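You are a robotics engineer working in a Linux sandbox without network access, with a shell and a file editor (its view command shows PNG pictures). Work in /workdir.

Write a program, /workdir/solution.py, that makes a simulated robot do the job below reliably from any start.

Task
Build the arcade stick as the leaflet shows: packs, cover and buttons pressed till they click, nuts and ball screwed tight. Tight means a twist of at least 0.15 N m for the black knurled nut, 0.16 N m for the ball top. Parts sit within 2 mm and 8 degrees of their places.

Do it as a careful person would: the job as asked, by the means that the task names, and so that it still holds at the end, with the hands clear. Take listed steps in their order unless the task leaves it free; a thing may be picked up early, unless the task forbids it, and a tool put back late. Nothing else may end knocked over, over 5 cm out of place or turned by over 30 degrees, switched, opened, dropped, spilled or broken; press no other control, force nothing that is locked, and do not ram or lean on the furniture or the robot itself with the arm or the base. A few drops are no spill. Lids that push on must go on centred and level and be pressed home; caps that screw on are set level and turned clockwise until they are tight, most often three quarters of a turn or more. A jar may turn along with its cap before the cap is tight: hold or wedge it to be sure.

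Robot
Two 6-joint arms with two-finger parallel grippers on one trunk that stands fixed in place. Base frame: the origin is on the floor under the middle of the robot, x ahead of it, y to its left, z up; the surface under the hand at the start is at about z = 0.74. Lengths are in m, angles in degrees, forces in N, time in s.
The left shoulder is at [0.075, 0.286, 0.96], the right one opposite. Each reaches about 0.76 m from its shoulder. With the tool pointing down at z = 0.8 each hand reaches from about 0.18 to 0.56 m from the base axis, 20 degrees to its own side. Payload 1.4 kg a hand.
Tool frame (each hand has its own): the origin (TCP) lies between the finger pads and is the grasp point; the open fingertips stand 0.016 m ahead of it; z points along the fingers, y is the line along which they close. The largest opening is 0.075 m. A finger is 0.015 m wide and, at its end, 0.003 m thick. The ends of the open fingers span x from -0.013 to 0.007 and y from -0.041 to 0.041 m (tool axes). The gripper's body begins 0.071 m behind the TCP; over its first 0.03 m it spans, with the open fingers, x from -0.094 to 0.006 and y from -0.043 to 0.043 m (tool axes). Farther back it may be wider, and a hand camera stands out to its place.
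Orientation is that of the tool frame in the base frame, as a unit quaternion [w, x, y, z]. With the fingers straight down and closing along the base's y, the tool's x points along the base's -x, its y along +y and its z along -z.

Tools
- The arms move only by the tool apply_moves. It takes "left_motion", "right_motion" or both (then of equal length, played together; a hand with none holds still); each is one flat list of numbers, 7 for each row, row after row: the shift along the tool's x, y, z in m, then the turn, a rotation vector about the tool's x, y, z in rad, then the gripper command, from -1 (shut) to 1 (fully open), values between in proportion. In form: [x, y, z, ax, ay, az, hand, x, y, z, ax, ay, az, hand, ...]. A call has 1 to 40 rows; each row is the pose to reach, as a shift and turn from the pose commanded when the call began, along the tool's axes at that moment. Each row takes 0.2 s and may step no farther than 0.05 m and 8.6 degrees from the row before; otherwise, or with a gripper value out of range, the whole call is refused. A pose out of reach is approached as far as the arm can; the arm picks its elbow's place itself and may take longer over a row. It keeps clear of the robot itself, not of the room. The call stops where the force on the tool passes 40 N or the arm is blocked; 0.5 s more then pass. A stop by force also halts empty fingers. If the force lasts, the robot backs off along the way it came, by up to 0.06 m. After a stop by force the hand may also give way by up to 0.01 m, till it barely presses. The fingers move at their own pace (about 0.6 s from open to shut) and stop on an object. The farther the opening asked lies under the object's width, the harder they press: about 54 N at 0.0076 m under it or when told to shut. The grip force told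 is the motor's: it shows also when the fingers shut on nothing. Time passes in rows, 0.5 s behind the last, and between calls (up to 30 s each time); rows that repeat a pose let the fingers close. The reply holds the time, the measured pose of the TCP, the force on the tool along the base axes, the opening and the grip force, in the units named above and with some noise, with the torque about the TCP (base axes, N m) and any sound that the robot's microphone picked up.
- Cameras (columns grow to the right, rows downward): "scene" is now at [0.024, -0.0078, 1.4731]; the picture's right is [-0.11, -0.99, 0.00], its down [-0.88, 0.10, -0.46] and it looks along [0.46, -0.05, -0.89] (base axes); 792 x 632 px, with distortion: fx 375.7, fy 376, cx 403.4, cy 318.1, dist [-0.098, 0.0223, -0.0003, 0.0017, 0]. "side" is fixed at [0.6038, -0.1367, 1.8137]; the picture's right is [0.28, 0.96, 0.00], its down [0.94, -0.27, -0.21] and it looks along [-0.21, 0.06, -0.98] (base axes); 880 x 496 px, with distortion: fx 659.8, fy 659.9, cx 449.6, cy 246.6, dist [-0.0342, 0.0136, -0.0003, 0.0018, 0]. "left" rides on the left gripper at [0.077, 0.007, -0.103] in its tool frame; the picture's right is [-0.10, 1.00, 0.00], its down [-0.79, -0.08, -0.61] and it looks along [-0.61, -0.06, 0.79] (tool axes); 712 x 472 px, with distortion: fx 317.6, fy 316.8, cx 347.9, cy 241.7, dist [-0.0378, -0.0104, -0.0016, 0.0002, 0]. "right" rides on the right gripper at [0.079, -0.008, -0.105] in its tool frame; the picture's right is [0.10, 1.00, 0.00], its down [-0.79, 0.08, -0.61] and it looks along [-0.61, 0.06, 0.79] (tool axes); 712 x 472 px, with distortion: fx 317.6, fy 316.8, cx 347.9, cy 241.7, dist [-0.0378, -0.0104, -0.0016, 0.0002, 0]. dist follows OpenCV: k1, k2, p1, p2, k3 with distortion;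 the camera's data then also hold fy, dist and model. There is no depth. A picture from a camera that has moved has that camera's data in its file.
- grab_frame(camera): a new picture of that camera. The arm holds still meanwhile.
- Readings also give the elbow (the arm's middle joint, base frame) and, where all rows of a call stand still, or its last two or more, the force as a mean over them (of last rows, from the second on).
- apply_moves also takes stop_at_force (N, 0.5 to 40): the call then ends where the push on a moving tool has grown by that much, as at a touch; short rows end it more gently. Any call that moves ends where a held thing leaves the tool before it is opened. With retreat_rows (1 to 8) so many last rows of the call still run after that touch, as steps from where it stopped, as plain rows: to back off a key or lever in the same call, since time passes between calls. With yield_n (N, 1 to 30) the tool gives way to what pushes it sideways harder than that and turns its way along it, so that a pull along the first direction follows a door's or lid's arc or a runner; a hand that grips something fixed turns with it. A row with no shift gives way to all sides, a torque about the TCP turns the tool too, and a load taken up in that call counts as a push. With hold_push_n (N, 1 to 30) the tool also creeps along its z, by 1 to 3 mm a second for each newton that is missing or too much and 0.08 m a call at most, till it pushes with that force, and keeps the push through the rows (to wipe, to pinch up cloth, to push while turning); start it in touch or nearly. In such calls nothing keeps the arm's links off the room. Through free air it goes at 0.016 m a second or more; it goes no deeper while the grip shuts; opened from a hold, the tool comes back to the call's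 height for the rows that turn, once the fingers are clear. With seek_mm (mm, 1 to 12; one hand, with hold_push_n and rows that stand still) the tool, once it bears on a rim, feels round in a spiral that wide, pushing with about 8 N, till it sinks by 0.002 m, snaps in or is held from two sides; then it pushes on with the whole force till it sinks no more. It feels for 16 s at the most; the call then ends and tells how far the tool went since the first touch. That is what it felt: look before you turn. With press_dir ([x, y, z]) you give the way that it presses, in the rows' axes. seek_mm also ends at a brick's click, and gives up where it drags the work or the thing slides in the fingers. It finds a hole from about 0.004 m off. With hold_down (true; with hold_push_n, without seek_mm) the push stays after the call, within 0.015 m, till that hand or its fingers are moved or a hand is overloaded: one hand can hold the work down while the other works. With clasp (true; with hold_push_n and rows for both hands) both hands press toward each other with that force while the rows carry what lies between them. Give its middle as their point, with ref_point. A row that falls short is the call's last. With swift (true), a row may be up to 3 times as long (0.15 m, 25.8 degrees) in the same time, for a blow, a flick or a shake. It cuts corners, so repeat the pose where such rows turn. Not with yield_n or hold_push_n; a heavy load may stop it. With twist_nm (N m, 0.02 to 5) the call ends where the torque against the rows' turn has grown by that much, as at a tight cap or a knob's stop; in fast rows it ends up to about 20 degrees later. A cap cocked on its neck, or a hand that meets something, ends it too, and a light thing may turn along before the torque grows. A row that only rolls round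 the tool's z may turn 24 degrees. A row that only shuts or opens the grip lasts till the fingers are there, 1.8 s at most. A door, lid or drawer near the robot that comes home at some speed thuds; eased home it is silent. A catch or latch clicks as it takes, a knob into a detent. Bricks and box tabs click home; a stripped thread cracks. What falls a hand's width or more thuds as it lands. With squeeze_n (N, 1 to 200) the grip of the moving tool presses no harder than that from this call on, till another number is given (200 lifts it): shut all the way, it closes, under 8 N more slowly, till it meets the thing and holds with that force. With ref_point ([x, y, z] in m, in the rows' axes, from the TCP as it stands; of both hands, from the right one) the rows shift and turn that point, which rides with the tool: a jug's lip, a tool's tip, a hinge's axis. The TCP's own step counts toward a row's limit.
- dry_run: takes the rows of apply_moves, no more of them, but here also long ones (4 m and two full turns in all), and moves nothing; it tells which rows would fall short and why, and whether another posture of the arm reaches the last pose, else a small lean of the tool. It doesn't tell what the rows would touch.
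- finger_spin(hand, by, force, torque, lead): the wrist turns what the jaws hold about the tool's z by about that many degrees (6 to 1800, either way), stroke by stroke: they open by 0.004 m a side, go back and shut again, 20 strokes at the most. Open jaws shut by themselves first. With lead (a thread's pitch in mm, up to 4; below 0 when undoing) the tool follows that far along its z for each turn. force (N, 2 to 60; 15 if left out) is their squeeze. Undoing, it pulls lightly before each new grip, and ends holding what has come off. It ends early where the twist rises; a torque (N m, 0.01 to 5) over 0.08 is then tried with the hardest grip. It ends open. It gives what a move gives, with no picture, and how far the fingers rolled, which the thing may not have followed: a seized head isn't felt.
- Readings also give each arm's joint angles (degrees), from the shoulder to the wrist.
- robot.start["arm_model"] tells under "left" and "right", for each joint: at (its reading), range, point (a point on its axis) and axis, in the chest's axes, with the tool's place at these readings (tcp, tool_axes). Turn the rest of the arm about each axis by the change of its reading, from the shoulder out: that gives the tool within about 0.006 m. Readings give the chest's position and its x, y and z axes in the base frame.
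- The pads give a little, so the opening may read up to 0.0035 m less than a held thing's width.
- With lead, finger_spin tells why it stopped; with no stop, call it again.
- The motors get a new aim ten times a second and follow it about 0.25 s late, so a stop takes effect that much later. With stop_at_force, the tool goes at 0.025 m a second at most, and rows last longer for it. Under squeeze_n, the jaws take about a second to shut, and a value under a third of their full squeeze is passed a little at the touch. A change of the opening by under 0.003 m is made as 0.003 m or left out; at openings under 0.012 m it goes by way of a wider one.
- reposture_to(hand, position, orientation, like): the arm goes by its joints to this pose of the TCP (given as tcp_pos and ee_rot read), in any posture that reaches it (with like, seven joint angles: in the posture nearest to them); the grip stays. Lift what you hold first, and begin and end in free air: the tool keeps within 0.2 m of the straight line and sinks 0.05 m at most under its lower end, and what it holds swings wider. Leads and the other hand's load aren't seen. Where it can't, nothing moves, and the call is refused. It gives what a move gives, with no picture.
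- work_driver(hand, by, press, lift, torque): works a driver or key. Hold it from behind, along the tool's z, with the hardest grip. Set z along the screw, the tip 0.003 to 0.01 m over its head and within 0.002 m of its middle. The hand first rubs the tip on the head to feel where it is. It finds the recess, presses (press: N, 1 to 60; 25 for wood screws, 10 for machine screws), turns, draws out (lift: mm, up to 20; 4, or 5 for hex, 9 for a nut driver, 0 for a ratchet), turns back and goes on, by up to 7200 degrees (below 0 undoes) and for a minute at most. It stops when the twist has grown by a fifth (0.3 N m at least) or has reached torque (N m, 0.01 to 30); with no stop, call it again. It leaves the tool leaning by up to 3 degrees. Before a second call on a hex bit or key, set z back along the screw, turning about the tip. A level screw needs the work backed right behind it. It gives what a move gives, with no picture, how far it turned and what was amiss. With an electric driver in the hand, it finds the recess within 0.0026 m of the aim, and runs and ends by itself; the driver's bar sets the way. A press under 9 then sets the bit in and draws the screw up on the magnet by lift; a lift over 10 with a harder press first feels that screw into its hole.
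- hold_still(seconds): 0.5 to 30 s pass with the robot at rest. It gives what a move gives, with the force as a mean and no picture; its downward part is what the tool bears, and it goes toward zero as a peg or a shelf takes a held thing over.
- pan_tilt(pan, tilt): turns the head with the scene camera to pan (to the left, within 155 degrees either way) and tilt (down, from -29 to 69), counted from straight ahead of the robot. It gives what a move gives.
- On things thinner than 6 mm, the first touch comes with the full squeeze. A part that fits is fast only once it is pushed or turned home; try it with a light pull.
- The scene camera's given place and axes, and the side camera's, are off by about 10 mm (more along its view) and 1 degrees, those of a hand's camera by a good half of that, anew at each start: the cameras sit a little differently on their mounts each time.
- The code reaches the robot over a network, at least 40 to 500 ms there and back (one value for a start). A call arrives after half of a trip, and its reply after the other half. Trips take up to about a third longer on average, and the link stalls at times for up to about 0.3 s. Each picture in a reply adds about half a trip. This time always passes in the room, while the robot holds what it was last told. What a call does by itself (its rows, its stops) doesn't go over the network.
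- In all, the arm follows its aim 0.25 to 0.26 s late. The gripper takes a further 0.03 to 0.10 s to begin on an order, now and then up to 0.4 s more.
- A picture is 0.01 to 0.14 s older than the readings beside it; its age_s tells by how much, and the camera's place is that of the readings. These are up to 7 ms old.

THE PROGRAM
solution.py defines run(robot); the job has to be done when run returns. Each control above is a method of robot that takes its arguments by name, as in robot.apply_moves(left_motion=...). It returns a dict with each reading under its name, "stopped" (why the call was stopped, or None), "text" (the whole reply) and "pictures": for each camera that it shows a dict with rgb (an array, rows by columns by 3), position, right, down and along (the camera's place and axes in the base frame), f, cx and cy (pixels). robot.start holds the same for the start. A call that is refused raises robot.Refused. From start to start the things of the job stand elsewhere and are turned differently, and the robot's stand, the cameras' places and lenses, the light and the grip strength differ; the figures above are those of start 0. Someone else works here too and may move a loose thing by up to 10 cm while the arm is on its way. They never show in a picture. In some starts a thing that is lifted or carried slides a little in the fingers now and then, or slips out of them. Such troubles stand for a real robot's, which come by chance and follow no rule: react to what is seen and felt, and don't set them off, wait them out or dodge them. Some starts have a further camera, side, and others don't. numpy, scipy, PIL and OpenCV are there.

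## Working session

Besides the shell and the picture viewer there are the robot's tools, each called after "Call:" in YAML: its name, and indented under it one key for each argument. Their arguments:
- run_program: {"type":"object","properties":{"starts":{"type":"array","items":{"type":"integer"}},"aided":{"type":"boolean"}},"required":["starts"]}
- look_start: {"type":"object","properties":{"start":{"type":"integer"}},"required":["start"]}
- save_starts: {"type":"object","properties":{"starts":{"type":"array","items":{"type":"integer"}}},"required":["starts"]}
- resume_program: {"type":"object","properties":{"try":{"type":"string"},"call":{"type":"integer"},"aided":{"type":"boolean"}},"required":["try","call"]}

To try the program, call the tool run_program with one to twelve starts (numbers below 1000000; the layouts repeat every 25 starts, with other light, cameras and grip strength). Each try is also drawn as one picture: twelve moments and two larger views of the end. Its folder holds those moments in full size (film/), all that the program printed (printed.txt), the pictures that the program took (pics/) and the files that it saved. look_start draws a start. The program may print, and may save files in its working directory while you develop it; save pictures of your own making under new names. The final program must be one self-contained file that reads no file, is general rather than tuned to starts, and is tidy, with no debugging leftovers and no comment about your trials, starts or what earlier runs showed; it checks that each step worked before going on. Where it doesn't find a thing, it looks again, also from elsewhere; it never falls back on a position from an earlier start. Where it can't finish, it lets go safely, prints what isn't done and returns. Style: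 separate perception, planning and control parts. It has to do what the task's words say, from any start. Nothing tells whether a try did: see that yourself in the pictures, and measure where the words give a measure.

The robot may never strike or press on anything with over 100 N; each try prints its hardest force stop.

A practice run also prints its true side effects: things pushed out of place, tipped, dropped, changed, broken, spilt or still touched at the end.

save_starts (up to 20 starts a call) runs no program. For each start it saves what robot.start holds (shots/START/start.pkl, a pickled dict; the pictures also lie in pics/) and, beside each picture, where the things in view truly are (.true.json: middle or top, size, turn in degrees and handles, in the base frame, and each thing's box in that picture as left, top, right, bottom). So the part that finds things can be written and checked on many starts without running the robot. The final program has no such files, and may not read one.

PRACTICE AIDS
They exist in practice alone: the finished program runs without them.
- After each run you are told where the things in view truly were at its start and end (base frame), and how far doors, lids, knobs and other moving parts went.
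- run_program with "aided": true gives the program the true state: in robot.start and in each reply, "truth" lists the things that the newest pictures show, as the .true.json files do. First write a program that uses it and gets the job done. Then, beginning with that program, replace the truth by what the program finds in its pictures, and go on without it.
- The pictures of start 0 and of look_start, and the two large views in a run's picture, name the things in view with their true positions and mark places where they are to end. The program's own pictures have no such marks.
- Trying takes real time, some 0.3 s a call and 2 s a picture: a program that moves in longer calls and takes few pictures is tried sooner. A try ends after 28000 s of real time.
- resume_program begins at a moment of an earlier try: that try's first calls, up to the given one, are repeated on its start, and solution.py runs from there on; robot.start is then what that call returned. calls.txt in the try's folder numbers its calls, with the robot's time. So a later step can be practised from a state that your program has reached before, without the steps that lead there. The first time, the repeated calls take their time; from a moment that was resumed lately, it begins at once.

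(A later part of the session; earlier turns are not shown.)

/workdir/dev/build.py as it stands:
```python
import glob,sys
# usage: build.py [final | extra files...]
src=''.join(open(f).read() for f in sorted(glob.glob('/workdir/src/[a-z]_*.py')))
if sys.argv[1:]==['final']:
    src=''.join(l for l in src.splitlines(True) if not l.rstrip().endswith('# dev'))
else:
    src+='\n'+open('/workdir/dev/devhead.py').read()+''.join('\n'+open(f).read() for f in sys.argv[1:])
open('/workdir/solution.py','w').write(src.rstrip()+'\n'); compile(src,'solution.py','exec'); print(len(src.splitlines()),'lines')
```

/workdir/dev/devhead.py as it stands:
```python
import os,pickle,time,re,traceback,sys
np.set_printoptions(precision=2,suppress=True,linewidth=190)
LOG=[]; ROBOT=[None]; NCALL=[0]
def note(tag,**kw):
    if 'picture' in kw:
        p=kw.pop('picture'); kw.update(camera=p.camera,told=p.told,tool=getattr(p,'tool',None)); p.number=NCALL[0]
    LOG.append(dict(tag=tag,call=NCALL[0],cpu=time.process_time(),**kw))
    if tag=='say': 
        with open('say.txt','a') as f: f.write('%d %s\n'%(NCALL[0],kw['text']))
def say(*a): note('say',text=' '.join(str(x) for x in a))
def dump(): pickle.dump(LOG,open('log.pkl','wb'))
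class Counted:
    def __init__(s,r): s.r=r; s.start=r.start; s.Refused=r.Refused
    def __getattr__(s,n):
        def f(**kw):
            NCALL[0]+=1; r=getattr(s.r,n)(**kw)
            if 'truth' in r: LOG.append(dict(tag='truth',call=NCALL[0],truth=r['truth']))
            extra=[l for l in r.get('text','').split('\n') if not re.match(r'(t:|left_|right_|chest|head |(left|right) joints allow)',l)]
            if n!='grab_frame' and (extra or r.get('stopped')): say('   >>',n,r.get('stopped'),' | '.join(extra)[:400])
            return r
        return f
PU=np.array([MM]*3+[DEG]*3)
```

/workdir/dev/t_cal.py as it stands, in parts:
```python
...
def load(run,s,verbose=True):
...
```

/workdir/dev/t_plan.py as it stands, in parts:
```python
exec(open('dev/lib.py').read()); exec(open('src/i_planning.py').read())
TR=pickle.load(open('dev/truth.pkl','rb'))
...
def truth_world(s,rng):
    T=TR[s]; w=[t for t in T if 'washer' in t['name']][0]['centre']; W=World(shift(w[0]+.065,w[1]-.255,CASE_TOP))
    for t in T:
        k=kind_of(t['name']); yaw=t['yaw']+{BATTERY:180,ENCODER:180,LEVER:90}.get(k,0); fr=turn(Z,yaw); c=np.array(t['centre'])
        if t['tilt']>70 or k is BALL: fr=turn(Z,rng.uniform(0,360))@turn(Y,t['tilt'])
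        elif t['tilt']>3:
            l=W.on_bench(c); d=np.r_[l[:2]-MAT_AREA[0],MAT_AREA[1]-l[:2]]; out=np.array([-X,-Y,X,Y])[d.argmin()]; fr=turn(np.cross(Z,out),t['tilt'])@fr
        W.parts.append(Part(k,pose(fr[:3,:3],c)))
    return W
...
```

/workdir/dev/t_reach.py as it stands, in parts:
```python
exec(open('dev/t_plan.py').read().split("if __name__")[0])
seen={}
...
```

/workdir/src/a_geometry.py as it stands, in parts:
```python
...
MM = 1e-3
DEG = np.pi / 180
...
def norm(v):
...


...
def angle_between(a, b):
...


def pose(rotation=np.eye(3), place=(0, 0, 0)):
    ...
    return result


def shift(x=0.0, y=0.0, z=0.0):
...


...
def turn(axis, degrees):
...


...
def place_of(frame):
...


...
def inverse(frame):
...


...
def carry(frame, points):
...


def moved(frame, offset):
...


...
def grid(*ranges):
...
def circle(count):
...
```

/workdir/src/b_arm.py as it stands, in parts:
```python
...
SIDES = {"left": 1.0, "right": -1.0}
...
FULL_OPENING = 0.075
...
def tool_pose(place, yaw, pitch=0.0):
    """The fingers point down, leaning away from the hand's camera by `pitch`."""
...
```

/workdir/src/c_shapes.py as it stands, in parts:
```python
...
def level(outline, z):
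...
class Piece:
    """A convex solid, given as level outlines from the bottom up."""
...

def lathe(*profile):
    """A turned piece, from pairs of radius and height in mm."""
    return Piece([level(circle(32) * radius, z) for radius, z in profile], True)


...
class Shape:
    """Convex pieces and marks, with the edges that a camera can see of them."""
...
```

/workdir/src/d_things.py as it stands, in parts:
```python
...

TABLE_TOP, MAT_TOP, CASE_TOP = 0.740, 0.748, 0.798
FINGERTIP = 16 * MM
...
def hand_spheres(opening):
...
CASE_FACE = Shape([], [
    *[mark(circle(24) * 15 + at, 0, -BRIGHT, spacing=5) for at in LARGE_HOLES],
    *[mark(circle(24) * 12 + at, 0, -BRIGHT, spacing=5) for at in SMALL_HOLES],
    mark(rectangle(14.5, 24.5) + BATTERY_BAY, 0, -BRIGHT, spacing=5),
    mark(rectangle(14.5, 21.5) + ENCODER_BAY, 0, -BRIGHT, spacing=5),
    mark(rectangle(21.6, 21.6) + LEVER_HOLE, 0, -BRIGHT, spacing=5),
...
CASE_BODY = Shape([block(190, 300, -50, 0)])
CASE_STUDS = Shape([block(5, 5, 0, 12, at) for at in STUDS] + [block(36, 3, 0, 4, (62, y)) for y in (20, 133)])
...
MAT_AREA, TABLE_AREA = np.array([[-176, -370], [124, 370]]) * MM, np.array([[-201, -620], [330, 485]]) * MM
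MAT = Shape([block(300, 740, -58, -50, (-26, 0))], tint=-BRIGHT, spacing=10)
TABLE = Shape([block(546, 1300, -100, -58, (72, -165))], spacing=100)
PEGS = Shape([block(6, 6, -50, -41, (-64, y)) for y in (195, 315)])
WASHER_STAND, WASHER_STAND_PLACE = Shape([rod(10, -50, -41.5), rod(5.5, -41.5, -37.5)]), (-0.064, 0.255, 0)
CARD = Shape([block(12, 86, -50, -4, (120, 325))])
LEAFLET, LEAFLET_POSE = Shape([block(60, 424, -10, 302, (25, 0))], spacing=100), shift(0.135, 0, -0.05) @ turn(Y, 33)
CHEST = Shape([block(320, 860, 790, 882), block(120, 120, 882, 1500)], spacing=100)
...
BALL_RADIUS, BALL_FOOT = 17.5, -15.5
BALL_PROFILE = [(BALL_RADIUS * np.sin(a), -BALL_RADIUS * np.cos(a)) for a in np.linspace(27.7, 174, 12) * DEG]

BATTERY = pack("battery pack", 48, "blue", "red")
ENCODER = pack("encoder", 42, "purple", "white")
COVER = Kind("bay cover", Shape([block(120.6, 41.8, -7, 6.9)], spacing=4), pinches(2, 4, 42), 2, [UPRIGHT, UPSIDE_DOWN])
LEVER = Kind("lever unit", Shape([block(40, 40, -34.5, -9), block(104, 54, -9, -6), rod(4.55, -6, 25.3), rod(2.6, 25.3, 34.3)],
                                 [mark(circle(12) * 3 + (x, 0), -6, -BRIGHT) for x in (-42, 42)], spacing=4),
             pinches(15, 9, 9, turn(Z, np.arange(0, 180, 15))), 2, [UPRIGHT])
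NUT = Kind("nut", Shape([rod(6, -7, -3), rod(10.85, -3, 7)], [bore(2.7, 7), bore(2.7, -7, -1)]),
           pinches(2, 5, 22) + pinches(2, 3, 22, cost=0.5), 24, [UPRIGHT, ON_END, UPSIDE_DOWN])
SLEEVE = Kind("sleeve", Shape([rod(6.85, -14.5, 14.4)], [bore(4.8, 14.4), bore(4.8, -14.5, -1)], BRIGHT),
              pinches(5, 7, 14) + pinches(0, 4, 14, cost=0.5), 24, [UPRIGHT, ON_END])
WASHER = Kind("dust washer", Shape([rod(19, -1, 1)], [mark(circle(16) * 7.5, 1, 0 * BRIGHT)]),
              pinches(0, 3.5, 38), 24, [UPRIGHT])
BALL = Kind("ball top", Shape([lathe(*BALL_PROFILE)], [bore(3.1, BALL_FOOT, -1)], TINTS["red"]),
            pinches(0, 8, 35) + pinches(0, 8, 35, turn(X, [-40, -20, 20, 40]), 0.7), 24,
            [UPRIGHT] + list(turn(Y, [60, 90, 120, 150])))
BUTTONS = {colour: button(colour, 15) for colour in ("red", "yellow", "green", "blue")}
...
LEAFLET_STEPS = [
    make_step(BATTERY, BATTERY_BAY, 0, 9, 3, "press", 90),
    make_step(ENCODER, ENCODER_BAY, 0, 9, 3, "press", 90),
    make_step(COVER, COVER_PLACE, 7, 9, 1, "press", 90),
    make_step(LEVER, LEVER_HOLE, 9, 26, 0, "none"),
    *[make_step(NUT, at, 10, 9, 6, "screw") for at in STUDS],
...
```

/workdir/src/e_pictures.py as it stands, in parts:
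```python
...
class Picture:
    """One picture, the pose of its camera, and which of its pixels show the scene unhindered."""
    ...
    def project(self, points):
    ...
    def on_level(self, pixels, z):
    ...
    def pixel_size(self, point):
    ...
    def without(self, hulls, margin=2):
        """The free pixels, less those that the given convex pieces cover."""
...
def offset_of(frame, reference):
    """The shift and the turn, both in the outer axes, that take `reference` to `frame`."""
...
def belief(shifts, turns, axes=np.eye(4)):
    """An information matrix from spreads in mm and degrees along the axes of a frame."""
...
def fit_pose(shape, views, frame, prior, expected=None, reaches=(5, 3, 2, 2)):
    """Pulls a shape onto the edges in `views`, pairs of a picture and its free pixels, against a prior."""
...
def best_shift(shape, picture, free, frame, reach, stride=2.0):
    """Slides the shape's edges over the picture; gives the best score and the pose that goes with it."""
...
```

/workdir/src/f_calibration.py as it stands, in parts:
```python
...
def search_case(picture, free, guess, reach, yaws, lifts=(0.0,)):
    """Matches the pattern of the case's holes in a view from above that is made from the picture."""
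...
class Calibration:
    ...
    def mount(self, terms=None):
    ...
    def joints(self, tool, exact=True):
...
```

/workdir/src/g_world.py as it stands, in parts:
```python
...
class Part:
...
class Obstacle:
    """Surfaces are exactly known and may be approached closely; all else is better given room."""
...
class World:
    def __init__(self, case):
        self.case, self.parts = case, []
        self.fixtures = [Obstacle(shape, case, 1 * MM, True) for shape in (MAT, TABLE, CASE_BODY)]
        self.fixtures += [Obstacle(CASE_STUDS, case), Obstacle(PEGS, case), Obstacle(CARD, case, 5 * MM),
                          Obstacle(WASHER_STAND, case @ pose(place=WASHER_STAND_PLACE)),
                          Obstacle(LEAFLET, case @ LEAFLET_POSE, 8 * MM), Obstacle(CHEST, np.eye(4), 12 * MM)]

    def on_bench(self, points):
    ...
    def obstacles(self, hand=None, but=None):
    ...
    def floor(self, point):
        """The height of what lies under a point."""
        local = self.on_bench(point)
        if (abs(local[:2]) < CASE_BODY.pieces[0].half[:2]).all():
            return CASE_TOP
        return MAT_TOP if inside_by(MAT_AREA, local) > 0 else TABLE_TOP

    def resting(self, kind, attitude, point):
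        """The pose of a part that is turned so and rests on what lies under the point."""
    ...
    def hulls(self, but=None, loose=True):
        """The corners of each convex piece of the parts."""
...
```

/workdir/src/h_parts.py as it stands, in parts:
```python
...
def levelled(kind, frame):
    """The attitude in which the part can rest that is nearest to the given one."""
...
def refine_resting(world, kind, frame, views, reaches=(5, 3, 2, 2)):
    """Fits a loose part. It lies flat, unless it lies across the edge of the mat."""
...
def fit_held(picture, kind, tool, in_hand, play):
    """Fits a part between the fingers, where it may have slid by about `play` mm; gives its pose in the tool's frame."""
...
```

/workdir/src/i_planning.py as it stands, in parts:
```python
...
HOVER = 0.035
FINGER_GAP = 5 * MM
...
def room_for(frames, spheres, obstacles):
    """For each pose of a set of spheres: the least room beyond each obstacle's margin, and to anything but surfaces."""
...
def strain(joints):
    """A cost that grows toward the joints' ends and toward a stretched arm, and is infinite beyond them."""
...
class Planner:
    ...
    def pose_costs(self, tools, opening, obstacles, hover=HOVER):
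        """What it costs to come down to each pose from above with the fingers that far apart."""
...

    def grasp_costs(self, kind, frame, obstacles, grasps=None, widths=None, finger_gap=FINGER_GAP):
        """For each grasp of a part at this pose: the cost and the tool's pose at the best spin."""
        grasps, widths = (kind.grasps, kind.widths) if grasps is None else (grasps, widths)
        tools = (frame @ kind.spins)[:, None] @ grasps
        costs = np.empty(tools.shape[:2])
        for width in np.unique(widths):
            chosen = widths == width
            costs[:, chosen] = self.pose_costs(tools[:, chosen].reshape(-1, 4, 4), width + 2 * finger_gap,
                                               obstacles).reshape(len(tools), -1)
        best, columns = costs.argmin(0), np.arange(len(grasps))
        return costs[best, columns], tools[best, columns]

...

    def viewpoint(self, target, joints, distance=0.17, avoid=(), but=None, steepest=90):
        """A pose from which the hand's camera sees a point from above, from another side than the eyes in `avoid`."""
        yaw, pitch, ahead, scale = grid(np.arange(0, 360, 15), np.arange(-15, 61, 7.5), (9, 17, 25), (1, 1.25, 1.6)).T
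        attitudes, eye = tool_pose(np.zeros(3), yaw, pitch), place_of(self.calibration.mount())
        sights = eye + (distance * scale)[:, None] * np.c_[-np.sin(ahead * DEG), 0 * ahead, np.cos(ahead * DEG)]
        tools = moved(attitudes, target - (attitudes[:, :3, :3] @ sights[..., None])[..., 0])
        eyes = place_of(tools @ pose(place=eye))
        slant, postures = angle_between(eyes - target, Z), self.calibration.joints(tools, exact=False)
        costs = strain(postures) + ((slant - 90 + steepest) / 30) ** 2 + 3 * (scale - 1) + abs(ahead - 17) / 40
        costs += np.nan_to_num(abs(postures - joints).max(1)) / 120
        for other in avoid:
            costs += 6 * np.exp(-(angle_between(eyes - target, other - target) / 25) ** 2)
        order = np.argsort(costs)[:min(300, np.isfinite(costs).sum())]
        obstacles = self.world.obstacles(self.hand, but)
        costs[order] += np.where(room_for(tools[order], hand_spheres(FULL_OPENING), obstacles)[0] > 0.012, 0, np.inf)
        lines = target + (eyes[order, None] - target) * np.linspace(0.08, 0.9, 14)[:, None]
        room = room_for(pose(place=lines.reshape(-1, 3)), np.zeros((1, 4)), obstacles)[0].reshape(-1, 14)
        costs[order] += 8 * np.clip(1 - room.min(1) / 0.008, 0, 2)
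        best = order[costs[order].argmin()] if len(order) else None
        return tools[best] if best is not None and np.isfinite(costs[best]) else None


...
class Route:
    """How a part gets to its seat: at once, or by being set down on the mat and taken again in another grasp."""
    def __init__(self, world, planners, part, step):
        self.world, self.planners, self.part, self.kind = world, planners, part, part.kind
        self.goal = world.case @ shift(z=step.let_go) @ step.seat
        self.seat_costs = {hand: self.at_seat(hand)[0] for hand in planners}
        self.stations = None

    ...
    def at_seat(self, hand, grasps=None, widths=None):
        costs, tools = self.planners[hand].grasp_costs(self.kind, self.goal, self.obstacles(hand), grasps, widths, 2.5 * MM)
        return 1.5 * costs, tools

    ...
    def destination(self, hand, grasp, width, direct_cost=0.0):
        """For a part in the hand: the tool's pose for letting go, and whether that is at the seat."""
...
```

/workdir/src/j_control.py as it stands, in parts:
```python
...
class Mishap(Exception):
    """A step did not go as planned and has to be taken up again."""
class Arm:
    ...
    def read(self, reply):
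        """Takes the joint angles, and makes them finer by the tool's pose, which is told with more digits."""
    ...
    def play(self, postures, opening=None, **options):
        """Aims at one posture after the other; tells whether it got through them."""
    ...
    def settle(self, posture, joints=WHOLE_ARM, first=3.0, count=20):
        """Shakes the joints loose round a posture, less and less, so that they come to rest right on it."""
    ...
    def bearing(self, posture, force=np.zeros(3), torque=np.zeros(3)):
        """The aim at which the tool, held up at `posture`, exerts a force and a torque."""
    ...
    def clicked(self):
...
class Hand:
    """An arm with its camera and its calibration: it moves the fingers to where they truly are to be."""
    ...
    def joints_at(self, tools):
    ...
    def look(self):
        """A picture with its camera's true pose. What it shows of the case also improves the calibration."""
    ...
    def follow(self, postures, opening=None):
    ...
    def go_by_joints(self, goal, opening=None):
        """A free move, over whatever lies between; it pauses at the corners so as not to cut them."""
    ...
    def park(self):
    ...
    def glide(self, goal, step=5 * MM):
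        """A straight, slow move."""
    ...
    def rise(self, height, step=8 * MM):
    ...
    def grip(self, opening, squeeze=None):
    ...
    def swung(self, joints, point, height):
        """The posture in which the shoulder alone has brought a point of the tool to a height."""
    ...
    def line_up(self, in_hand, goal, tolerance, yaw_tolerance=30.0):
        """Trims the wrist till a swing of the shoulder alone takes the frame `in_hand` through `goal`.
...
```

```bash
cd /workdir && python3 - <<'E'
import re
p='src/g_world.py'; s=open(p).read()
s=s.replace('''    def __init__(self, case):
        self.case, self.parts = case, []
        self.fixtures = [Obstacle(shape, case, 1 * MM, True) for shape in (MAT, TABLE, CASE_BODY)]
        self.fixtures += [Obstacle(CASE_STUDS, case), Obstacle(PEGS, case), Obstacle(CARD, case, 5 * MM),
                          Obstacle(WASHER_STAND, case @ pose(place=WASHER_STAND_PLACE)),
                          Obstacle(LEAFLET, case @ LEAFLET_POSE, 8 * MM), Obstacle(CHEST, np.eye(4), 12 * MM)]
''','''    def __init__(self):
        self.case, self.parts, self.fixtures = None, [], [Obstacle(CHEST, np.eye(4), 12 * MM)]

    def set_case(self, case):
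        self.case = case
        self.fixtures += [Obstacle(shape, case, 1 * MM, True) for shape in (MAT, TABLE, CASE_BODY)]
        self.fixtures += [Obstacle(CASE_STUDS, case), Obstacle(PEGS, case), Obstacle(CARD, case, 5 * MM),
                          Obstacle(WASHER_STAND, case @ pose(place=WASHER_STAND_PLACE)),
                          Obstacle(LEAFLET, case @ LEAFLET_POSE, 8 * MM)]
''')
s=s.replace('''            return CASE_TOP
''','''            return CASE_TOP
        if norm((local - WASHER_STAND_PLACE)[:2]) < 6 * MM:
            return WASHER_STAND_TOP
''')
open(p,'w').write(s)
p='src/d_things.py'; s=open(p).read()
s=s.replace("TABLE_TOP, MAT_TOP, CASE_TOP = 0.740, 0.748, 0.798","TABLE_TOP, MAT_TOP, WASHER_STAND_TOP, CASE_TOP = 0.740, 0.748, 0.7567, 0.798")
s=s.replace('Shape([lathe(*BALL_PROFILE)]','Shape([ball(BALL_RADIUS, BALL_FOOT)]')
s=s.replace("BALL_PROFILE = [(BALL_RADIUS * np.sin(a), -BALL_RADIUS * np.cos(a)) for a in np.linspace(27.7, 174, 12) * DEG]\n","")
open(p,'w').write(s)
p='src/c_shapes.py'; s=open(p).read()
s=s.replace('''def lathe(*profile):
    """A turned piece, from pairs of radius and height in mm."""
    return Piece([level(circle(32) * radius, z) for radius, z in profile], True)
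''','''class Globe(Piece):
    def distance(self, points):
        return norm(points) - norm(self.corners).max()


def lathe(*profile, sort=Piece):
    """A turned piece, from pairs of radius and height in mm."""
    return sort([level(circle(32) * radius, z) for radius, z in profile], True)


def ball(radius, foot):
    angles = np.linspace(np.arccos(-foot / radius), 174 * DEG, 14)
    return lathe(*zip(radius * np.sin(angles), -radius * np.cos(angles)), sort=Globe)
''')
open(p,'w').write(s)
p='dev/t_plan.py'; s=open(p).read()
s=s.replace("W=World(shift(w[0]+.065,w[1]-.255,CASE_TOP))","W=World(); W.set_case(shift(w[0]+.065,w[1]-.255,CASE_TOP))")
open(p,'w').write(s)
p='src/i_planning.py'; s=open(p).read()
s=s.replace('''    def viewpoint(self''','''    def practice_views(self, joints, count):
        """Postures that differ widely and all show the case, in a handy order."""
        yaw, pitch, lean, side, distance = grid(np.arange(0, 360, 20), range(-20, 51, 14), (-22, 0, 22), (-0.08, 0, 0.08), (0.2, 0.26)).T
        attitudes, eye = tool_pose(np.zeros(3), yaw, pitch) @ turn(X, lean), place_of(self.calibration.mount())
        sights = eye + np.outer(distance, [-np.sin(17 * DEG), 0, np.cos(17 * DEG)])
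        targets = carry(self.world.case, np.outer(side, Y) - 0.01 * X)
        tools = moved(attitudes, targets - (attitudes[:, :3, :3] @ sights[..., None])[..., 0])
        postures = self.calibration.joints(tools, exact=False)
        usable = (strain(postures) < 0.5) & (angle_between(place_of(tools @ pose(place=eye)) - targets, Z) < 42)
        spheres = hand_spheres(FULL_OPENING) + [0, 0, 0, 0.02]
        postures = postures[usable][room_for(tools[usable], spheres, self.world.obstacles(self.hand))[0] > 0.015]
        scaled = postures / [20, 25, 25, 30, 15, 60]
        chosen = [norm(scaled - scaled.mean(0)).argmin()]
        while len(chosen) < count:
            chosen.append(norm(scaled[:, None] - scaled[chosen]).min(1).argmax())
        tour = [joints]
        while chosen:
            tour.append(postures[chosen.pop(int(abs(postures[chosen] - tour[-1]).max(1).argmin()))])
        return tour[1:]

    def viewpoint(self''')
s=s.replace('''    def grasp_costs(self, kind, frame, obstacles, grasps=None, widths=None, finger_gap=FINGER_GAP):
        """For each grasp of a part at this pose: the cost and the tool's pose at the best spin."""''','''    def grasp_costs(self, kind, frame, obstacles, grasps=None, widths=None, finger_gap=FINGER_GAP, stroke=0):
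        """For each grasp of a part at this pose: the cost and the tool's pose at the best spin.

        The hand is to be able to turn the part clockwise from there by `stroke` spins.
        """''')
s=s.replace('''        best, columns = costs.argmin(0)''','''        costs = np.mean([np.roll(costs, spins, 0) for spins in range(stroke + 1)], 0)
        best, columns = costs.argmin(0)''')
s=s.replace('''        self.goal = world.case @ shift(z=step.let_go) @ step.seat
''','''        self.goal = world.case @ shift(z=step.let_go) @ step.seat
        self.stroke = 3 if step.finish == "screw" else 0
''')
s=s.replace("self.obstacles(hand), grasps, widths, 2.5 * MM)\n        return 1.5","self.obstacles(hand), grasps, widths, 2.5 * MM,\n                                                       self.stroke)\n        return 1.5")
open(p,'w').write(s)
E
cat > src/k_job.py <<'E'
# ======================================================================================================================
# The job
# ======================================================================================================================

class Builder:
    def __init__(self, robot):
        self.robot, self.world = robot, World()
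        self.hands = {name: Hand(robot, name, self.world) for name in SIDES}
        self.planners = {name: hand.planner for name, hand in self.hands.items()}

    def use(self, name):
        """One hand works while the other keeps out of its way."""
        for other in self.hands.values():
            if other.name != name:
                other.park()
        return self.hands.get(name)

    def scene_picture(self):
        self.use(None)
        self.robot.pan_tilt(pan=0, tilt=58)
        return Picture(self.robot.grab_frame(camera="scene")["pictures"]["scene"])

    def find_case(self):
        picture = self.scene_picture()
        guess = search_case(picture, picture.free, shift(0.475, 0, CASE_TOP), 0.2, range(-6, 7, 3))
        fit = fit_pose(CASE_FACE, [(picture, picture.free)], guess, belief(15, 1), reaches=(3, 2, 2))
        yaw = np.arctan2(fit.frame[1, 0], fit.frame[0, 0]) / DEG
        self.world.set_case(shift(*place_of(fit.frame)[:2], CASE_TOP) @ turn(Z, yaw))

    def calibrate(self, name):
        hand = self.use(name)
        for posture in hand.planner.practice_views(hand.arm.joints, 6):
            hand.go_by_joints(posture)
            hand.look()

    # Finding and taking a part ---------------------------------------------------------------------------------------

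    def observe(self, hand, part, reach):
        picture = hand.look()
        view = picture, picture.without(self.world.hulls(but=part, loose=False))
        _, frame = best_shift(part.kind.shape, *view, part.frame, reach / picture.pixel_size(place_of(part.frame)))
        frame = pose(frame[:3, :3], picture.on_level(picture.project(place_of(frame)), part.frame[2, 3])[0])
        part.views = part.views[-1:] + [view]
        fit = refine_resting(self.world, part.kind, frame, part.views)
        say("observe", part.kind.name, "support %.2f" % fit.support, fit.count, offset_of(fit.frame, part.frame) / PU)  # dev
        note("fit", picture=picture, number=picture.number, kind=part.kind.name, frame=fit.frame, support=fit.support)  # dev
        part.frame, part.support = fit.frame, fit.support

    def inspect(self, hand, part):
        tool = hand.planner.viewpoint(place_of(part.frame), hand.arm.joints, but=part)
        hand.go(tool, FULL_OPENING)
        self.observe(hand, part, 12 * MM)

    def take(self, part, route):
        grasp = route.grasp()
        if grasp is None:
            raise Mishap(f"no hand can take the {part.kind.name}")
        hand = self.use(grasp.hand)
        if not part.views:
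            self.inspect(hand, part)
            grasp = route.grasp(favoured=grasp)
            hand = self.use(grasp.hand)
        hand.go(moved(grasp.tool, HOVER * Z), grasp.width + 2 * FINGER_GAP)
        before = part.frame
        self.observe(hand, part, 4 * MM)
        goal = part.frame @ inverse(before) @ grasp.tool
        if part.kind.is_round:
            goal = moved(grasp.tool, place_of(part.frame) - place_of(before))
        hand.glide(moved(goal, 0.022 * Z))
        hand.arm.settle(hand.joints_at(moved(goal, 0.022 * Z)), count=12)
        hand.glide(goal, 4 * MM)
        for _ in range(2):
            miss = offset_of(hand.tool, goal)
            say("at grasp", miss / PU)  # dev
            if abs(miss[2]) < 1.5 * MM and norm(miss[:2]) < 2 * MM:
                break
            hand.arm.settle(hand.joints_at(goal), first=1.8, count=10)
        in_hand = inverse(hand.tool) @ part.frame
        hand.grip(0, 8 if part.kind is WASHER else 30)
        say("gripped", hand.arm.opening, hand.arm.reply[hand.name + "_grasp_force"], grasp.width)  # dev
        if abs(hand.arm.opening - grasp.width) > 4 * MM:
            hand.grip(grasp.width + 2 * FINGER_GAP)
            hand.rise(HOVER)
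            raise Mishap(f"the fingers missed the {part.kind.name}")
        hand.part, hand.in_hand, hand.width = part, moved(in_hand, -place_of(in_hand @ pose(place=place_of(inverse(before) @ grasp.tool @ shift(z=0.01))))[1] * Y), grasp.width
        part.state, part.views = "held", []
        hand.rise(HOVER)
        self.check_held(hand, 2.0)
        return hand

    def check_held(self, hand, play):
        picture = hand.look()
        fit = fit_held(picture, hand.part.kind, picture.tool, hand.in_hand, play)
        say("held", hand.part.kind.name, "support %.2f" % fit.support, fit.count, offset_of(fit.frame, hand.in_hand) / PU)  # dev
        note("fit", picture=picture, number=picture.number, kind=hand.part.kind.name, frame=picture.tool @ fit.frame, support=fit.support)  # dev
        hand.in_hand = fit.frame

    def let_go(self, hand, state, opening=2.5 * MM):
        part, hand.part = hand.part, None
        part.frame, part.state = hand.tool @ hand.in_hand, state
        hand.grip(hand.width + 2 * opening)

    def set_down(self, hand, tool):
        part = hand.part
        hand.go(moved(tool, 0.02 * Z))
        hand.arm.settle(hand.arm.aim, count=12)
        hand.glide(moved(tool, -3 * MM * Z), 3 * MM)
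        self.let_go(hand, "loose")
        part.frame = self.world.resting(part.kind, levelled(part.kind, part.frame), place_of(part.frame))
        hand.rise(HOVER)

    def fetch(self, part, step):
        """Brings the part into a hand that can put it in its place; gives that hand and its pose there."""
        for _ in range(5):
            route = Route(self.world, self.planners, part, step)
            hand = self.take(part, route)
            tool, at_seat = route.destination(hand.name, inverse(hand.in_hand), hand.width)
            if at_seat:
                return hand, tool
            if tool is None:
                raise Mishap("nowhere to go")
            self.set_down(hand, tool)
        raise Mishap(f"the {part.kind.name} could not be turned the right way")

    # Mounting a part --------------------------------------------------------------------------------------------------

    def insert(self, hand, step, tool):
        kind = step.kind
        seat = moved(tool @ hand.in_hand, -step.let_go * Z)
        foot = shift(z=kind.shape.corners[:, 2].min())
        entry = moved(seat, step.entry * Z)
        hand.go(moved(entry, 0.02 * Z) @ inverse(hand.in_hand))
        self.check_held(hand, 1.0)
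        for attempt in range(4):
            lined = hand.joints_at(entry @ inverse(hand.in_hand))
            hover = hand.swung(lined, place_of(hand.in_hand), entry[2, 3] + 9 * MM)
            hand.arm.settle(hover, count=14)
            for _ in range(3):
                hand.line_up(hand.in_hand @ foot, entry @ foot, 0.4 * MM, 30 if kind.is_round else 0.5)
                self.check_held(hand, 0.5)
                miss = hand.miss(hand.arm.joints, hand.in_hand @ foot, entry @ foot)
                say("lined up", miss / PU)  # dev
                if norm(miss[:2]) < 0.6 * MM:
                    break
            depth = min(6 * MM, step.entry + 2 * MM)
            low = hand.swung(hand.arm.joints, place_of(hand.in_hand), entry[2, 3] - depth)[1] + FRICTION[1]
            start = hand.arm.joints[1] + 0.5 * FRICTION[1]
            hand.follow([np.r_[hand.arm.aim[0], angle, hand.arm.aim[2:]] for angle in [*np.linspace(start, low, 8), low]])
            say("swung", offset_of(hand.tool @ hand.in_hand, entry) / PU, hand.arm.reply[hand.name + "_wrist_force"])  # dev
            hand.glide(moved(seat, (step.let_go - 3 * MM) * Z) @ inverse(hand.in_hand), 2.5 * MM)
            left = offset_of(hand.tool @ hand.in_hand, seat)
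            say("lowered", left / PU, hand.arm.reply[hand.name + "_wrist_force"])  # dev
            picture = hand.look()  # dev
            if left[2] < step.let_go + 0.4 * (step.entry - step.let_go) or attempt == 1:
                return seat
            hand.glide(moved(entry, 0.01 * Z) @ inverse(hand.in_hand))
            self.check_held(hand, 1.0)

    def press(self, part, point):
        """Presses straight down on a point with the shut fingers, harder and harder, till the part clicks."""
        tools = tool_pose(point, *grid(np.arange(0, 360, 15), np.arange(-30, 46, 7.5)).T) @ shift(0, 0, -FINGERTIP)
        costs = {name: hand.planner.pose_costs(moved(tools, 5 * MM * Z), 0, self.world.obstacles(name, part), 0.02)
                 + np.nan_to_num(abs(hand.calibration.joints(tools, False) - hand.arm.joints).max(1)) / 60
                 for name, hand in self.hands.items()}
        hand = self.use(min(costs, key=lambda name: costs[name].min()))
        tool = tools[costs[hand.name].argmin()]
        hand.grip(0, 30)
        hand.go(moved(tool, 0.014 * Z))
        hand.arm.settle(hand.arm.aim, count=12)
        hand.glide(moved(tool, -10 * MM * Z), 3 * MM)
        touch = hand.arm.joints
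        for force in (6, 12, 18, 24, 30, 35):
            aim = hand.arm.bearing(touch, -force * Z)
            through = hand.arm.play([(hand.arm.aim + aim) / 2, aim, aim])
            say("press", force, offset_of(hand.tool, tool) / PU, hand.arm.reply[hand.name + "_wrist_force"])  # dev
            if hand.arm.clicked() or not through:
                break
        hand.arm.play(np.linspace(hand.arm.aim, touch, 5)[1:])
        say("released", offset_of(hand.tool, tool) / PU)  # dev
        hand.rise(HOVER)
        hand.look()  # dev


E
cat > dev/e6.py <<'E'
NAMES={'lever':LEVER,'sleeve':SLEEVE,'washer':WASHER,'battery':BATTERY,'encoder':ENCODER,'cover':COVER,'nut':NUT,'ball':BALL,**{c+' button':k for c,k in BUTTONS.items()}}
def kind_of(n): return [k for s,k in NAMES.items() if s in n][0]
def seed(W,s):
    T=pickle.load(open('/workdir/dev/truth.pkl','rb'))[s]; w=[t for t in T if 'washer' in t['name']][0]['centre']; M=W.case@inverse(shift(w[0]+.064,w[1]-.255,CASE_TOP))
    for t in T:
        k=kind_of(t['name']); fr=turn(Z,t['yaw']+{BATTERY:180,ENCODER:180,LEVER:90}.get(k,0)); c=carry(M,np.array(t['centre']))
        if 3<t['tilt']<60 and k is not BALL:
            l=W.on_bench(c); d=np.r_[l[:2]-MAT_AREA[0],MAT_AREA[1]-l[:2]]; fr=turn(np.cross(Z,np.array([-X,-Y,X,Y])[d.argmin()]),t['tilt'])@fr
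        W.parts.append(Part(k,pose((M@fr)[:3,:3],c),'loose' if t['tilt']<30 else 'odd'))
def run(robot):
    robot=Counted(robot); say(os.getcwd(),sorted(robot.start))
    try: main(robot)
    except Exception: traceback.print_exc(); say(traceback.format_exc())
    dump()
def which(robot):
    for s in range(25):
        if pickle.load(open(f'/workdir/shots/{s}/start.pkl','rb'))['left_tcp_pos']==robot.start['left_tcp_pos']: return s
def main(robot):
    s=which(robot); b=Builder(robot); b.find_case(); W=b.world; seed(W,s)
    b.calibrate('right'); b.calibrate('left')
    for i,st in enumerate(LEAFLET_STEPS[:12]):
        ps=[p for p in W.parts if p.kind is st.kind and p.state=='loose']
        if not ps: continue
        p=min(ps,key=lambda p:-p.frame[1,3]); say('=====',st.kind.name,robot.r and LOG[-1].get('text','')[:9])
        try:
            hand,tool=b.fetch(p,st); seat=b.insert(hand,st,tool)
            if st.finish=='screw':
                r=robot.finger_spin(hand=hand.name,by=1500,force=20,torque=0.25,lead=1.0); hand.arm.read(r); hand.arm.aim=hand.arm.joints; hand.arm.aim_known=False; hand.arm.opening_aim=hand.arm.opening
                say('spun',offset_of(hand.tool@hand.in_hand,seat)/PU,hand.arm.opening,r['t'])
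            b.let_go(hand,'mounted'); p.frame=moved(seat,0*Z); hand.rise(HOVER+st.entry/2); hand.look()
            if st.finish=='press': b.press(p,place_of(seat)+(st.kind.shape.corners[:,2].max()+st.let_go/2)*Z)
        except Mishap as e:
            say('MISHAP',e); 
            for h in b.hands.values():
                if h.part: b.let_go(h,'odd')
        dump()
    b.use(None)
E
python3 dev/build.py dev/e6.py; python3 - <<'E'
import pickle
T=pickle.load(open('/workdir/dev/truth.pkl','rb'))
for s in range(25): print(s,[(t['name'][-12:],t['tilt']) for t in T[s] if t['tilt']>3], len(T[s]))
E
```

```text
1658 lines
0 [('battery pack', 20), ('ball top', 155)] 16
1 [] 16
2 [('battery pack', 21), (' knurled nut', 14), ('ball top', 33), ('e red button', 21), ('green button', 23)] 16
3 [('battery pack', 15), ('ellow button', 85)] 16
4 [('ellow button', 85)] 16
5 [(' knurled nut', 15), ('ball top', 78), ('e red button', 85)] 16
6 [('shaft sleeve', 90), ('white button', 85), ('e red button', 85)] 16
7 [('ball top', 33), ('white button', 85)] 16
8 [] 16
9 [(' knurled nut', 90), ('ball top', 180), ('ellow button', 20)] 16
10 [('battery pack', 12), (' knurled nut', 43), ('e red button', 85)] 16
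11 [('battery pack', 14), ('coder module', 25), (' knurled nut', 47)] 16
12 [('shaft sleeve', 90), (' knurled nut', 50), (' knurled nut', 51), (' blue button', 85)] 16
13 [('coder module', 19), ('range button', 85), ('ellow button', 45)] 16
14 [('ellow button', 20), (' blue button', 21)] 16
15 [('coder module', 17), (' knurled nut', 15), ('ball top', 155), (' blue button', 22)] 16
16 [('battery pack', 16), ('bay cover', 7), ('green button', 21), (' blue button', 21)] 16
17 [(' blue button', 85)] 16
18 [('shaft sleeve', 90), ('coder module', 17)] 16
19 [(' knurled nut', 27), (' knurled nut', 43), ('e red button', 85)] 16
20 [('white button', 85)] 16
21 [('shaft sleeve', 90), ('battery pack', 16), ('e red button', 85)] 16
22 [] 16
23 [('shaft sleeve', 90), (' knurled nut', 46)] 16
24 [(' knurled nut', 90), ('white button', 85), (' blue button', 21)] 16
```

```bash
cd /workdir && python3 - <<'E'
p='src/k_job.py'; s=open(p).read()
a=s.index("        hand.part, hand.in_hand, hand.width = part, moved(in_hand"); b=s.index("\n",a)
s=s[:a]+"        hand.part, hand.in_hand, hand.width = part, in_hand, grasp.width"+s[b:]
s=s.replace("        in_hand = inverse(hand.tool) @ part.frame\n","""        in_hand = inverse(goal) @ part.frame
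        in_hand = moved(in_hand, (carry(inverse(hand.tool), place_of(part.frame)) - place_of(in_hand)) * [1, 0, 1])
""")
open(p,'w').write(s)
E
python3 dev/build.py dev/e6.py
```

```text
1659 lines
```

Call:
run_program:
  starts: [1]
  aided: true

```text
start 1: the program ran to its end; ended at 1360 s after 573 calls; force stops 0; side effects: none; picture: runs/009_start1/film.png
truly, at the start (base frame, m): lever unit middle [0.445, 0.325, 0.782], turned -90.0 degrees; shaft sleeve middle [0.387, 0.47, 0.762], turned 24.0 degrees; dust washer middle [0.335, 0.365, 0.758], turned -90.0 degrees; battery pack middle [0.49, 0.437, 0.757], turned -67.0 degrees; encoder module middle [0.397, 0.42, 0.757], turned -90.0 degrees; bay cover middle [0.24, 0.344, 0.755], turned 84.0 degrees; black knurled nut middle [0.253, 0.159, 0.755], turned 8.0 degrees; black knurled nut middle [0.341, 0.319, 0.755], turned 83.0 degrees; ball top middle [0.246, 0.448, 0.765], turned -73.0 degrees; small white button middle [0.375, -0.229, 0.762], turned -137.0 degrees; small orange button middle [0.261, -0.24, 0.762], turned 95.0 degrees; small white button middle [0.441, -0.152, 0.762], turned 134.0 degrees; large red button middle [0.254, 0.052, 0.762], turned 18.0 degrees; large yellow button middle [0.454, -0.083, 0.762], turned 158.0 degrees; large green button middle [0.254, -0.028, 0.762], turned 153.0 degrees; large blue button middle [0.316, -0.235, 0.762], turned -15.0 degrees
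truly, at the end (base frame, m): lever unit middle [0.374, 0.202, 0.806], turned -90.0 degrees; shaft sleeve middle [0.375, 0.202, 0.815], turned -38.0 degrees; dust washer middle [0.374, 0.202, 0.827], turned -3.0 degrees; battery pack middle [0.479, 0.214, 0.807], turned -79.0 degrees; encoder module middle [0.49, 0.158, 0.807], turned -78.0 degrees; bay cover middle [0.488, 0.191, 0.811], turned -79.0 degrees; black knurled nut middle [0.332, 0.203, 0.812], turned -154.0 degrees; black knurled nut middle [0.416, 0.202, 0.812], turned 62.0 degrees; ball top middle [0.374, 0.202, 0.855], turned -96.0 degrees; small white button middle [0.463, -0.009, 0.792], turned 72.0 degrees; small orange button middle [0.463, 0.028, 0.792], turned -14.0 degrees; small white button middle [0.463, 0.065, 0.792], turned 136.0 degrees; large red button middle [0.254, 0.052, 0.762], turned 18.0 degrees; large yellow button middle [0.454, -0.083, 0.762], turned 158.0 degrees; large green button middle [0.254, -0.028, 0.762], turned 153.0 degrees; large blue button middle [0.316, -0.235, 0.762], turned -16.0 degrees
```

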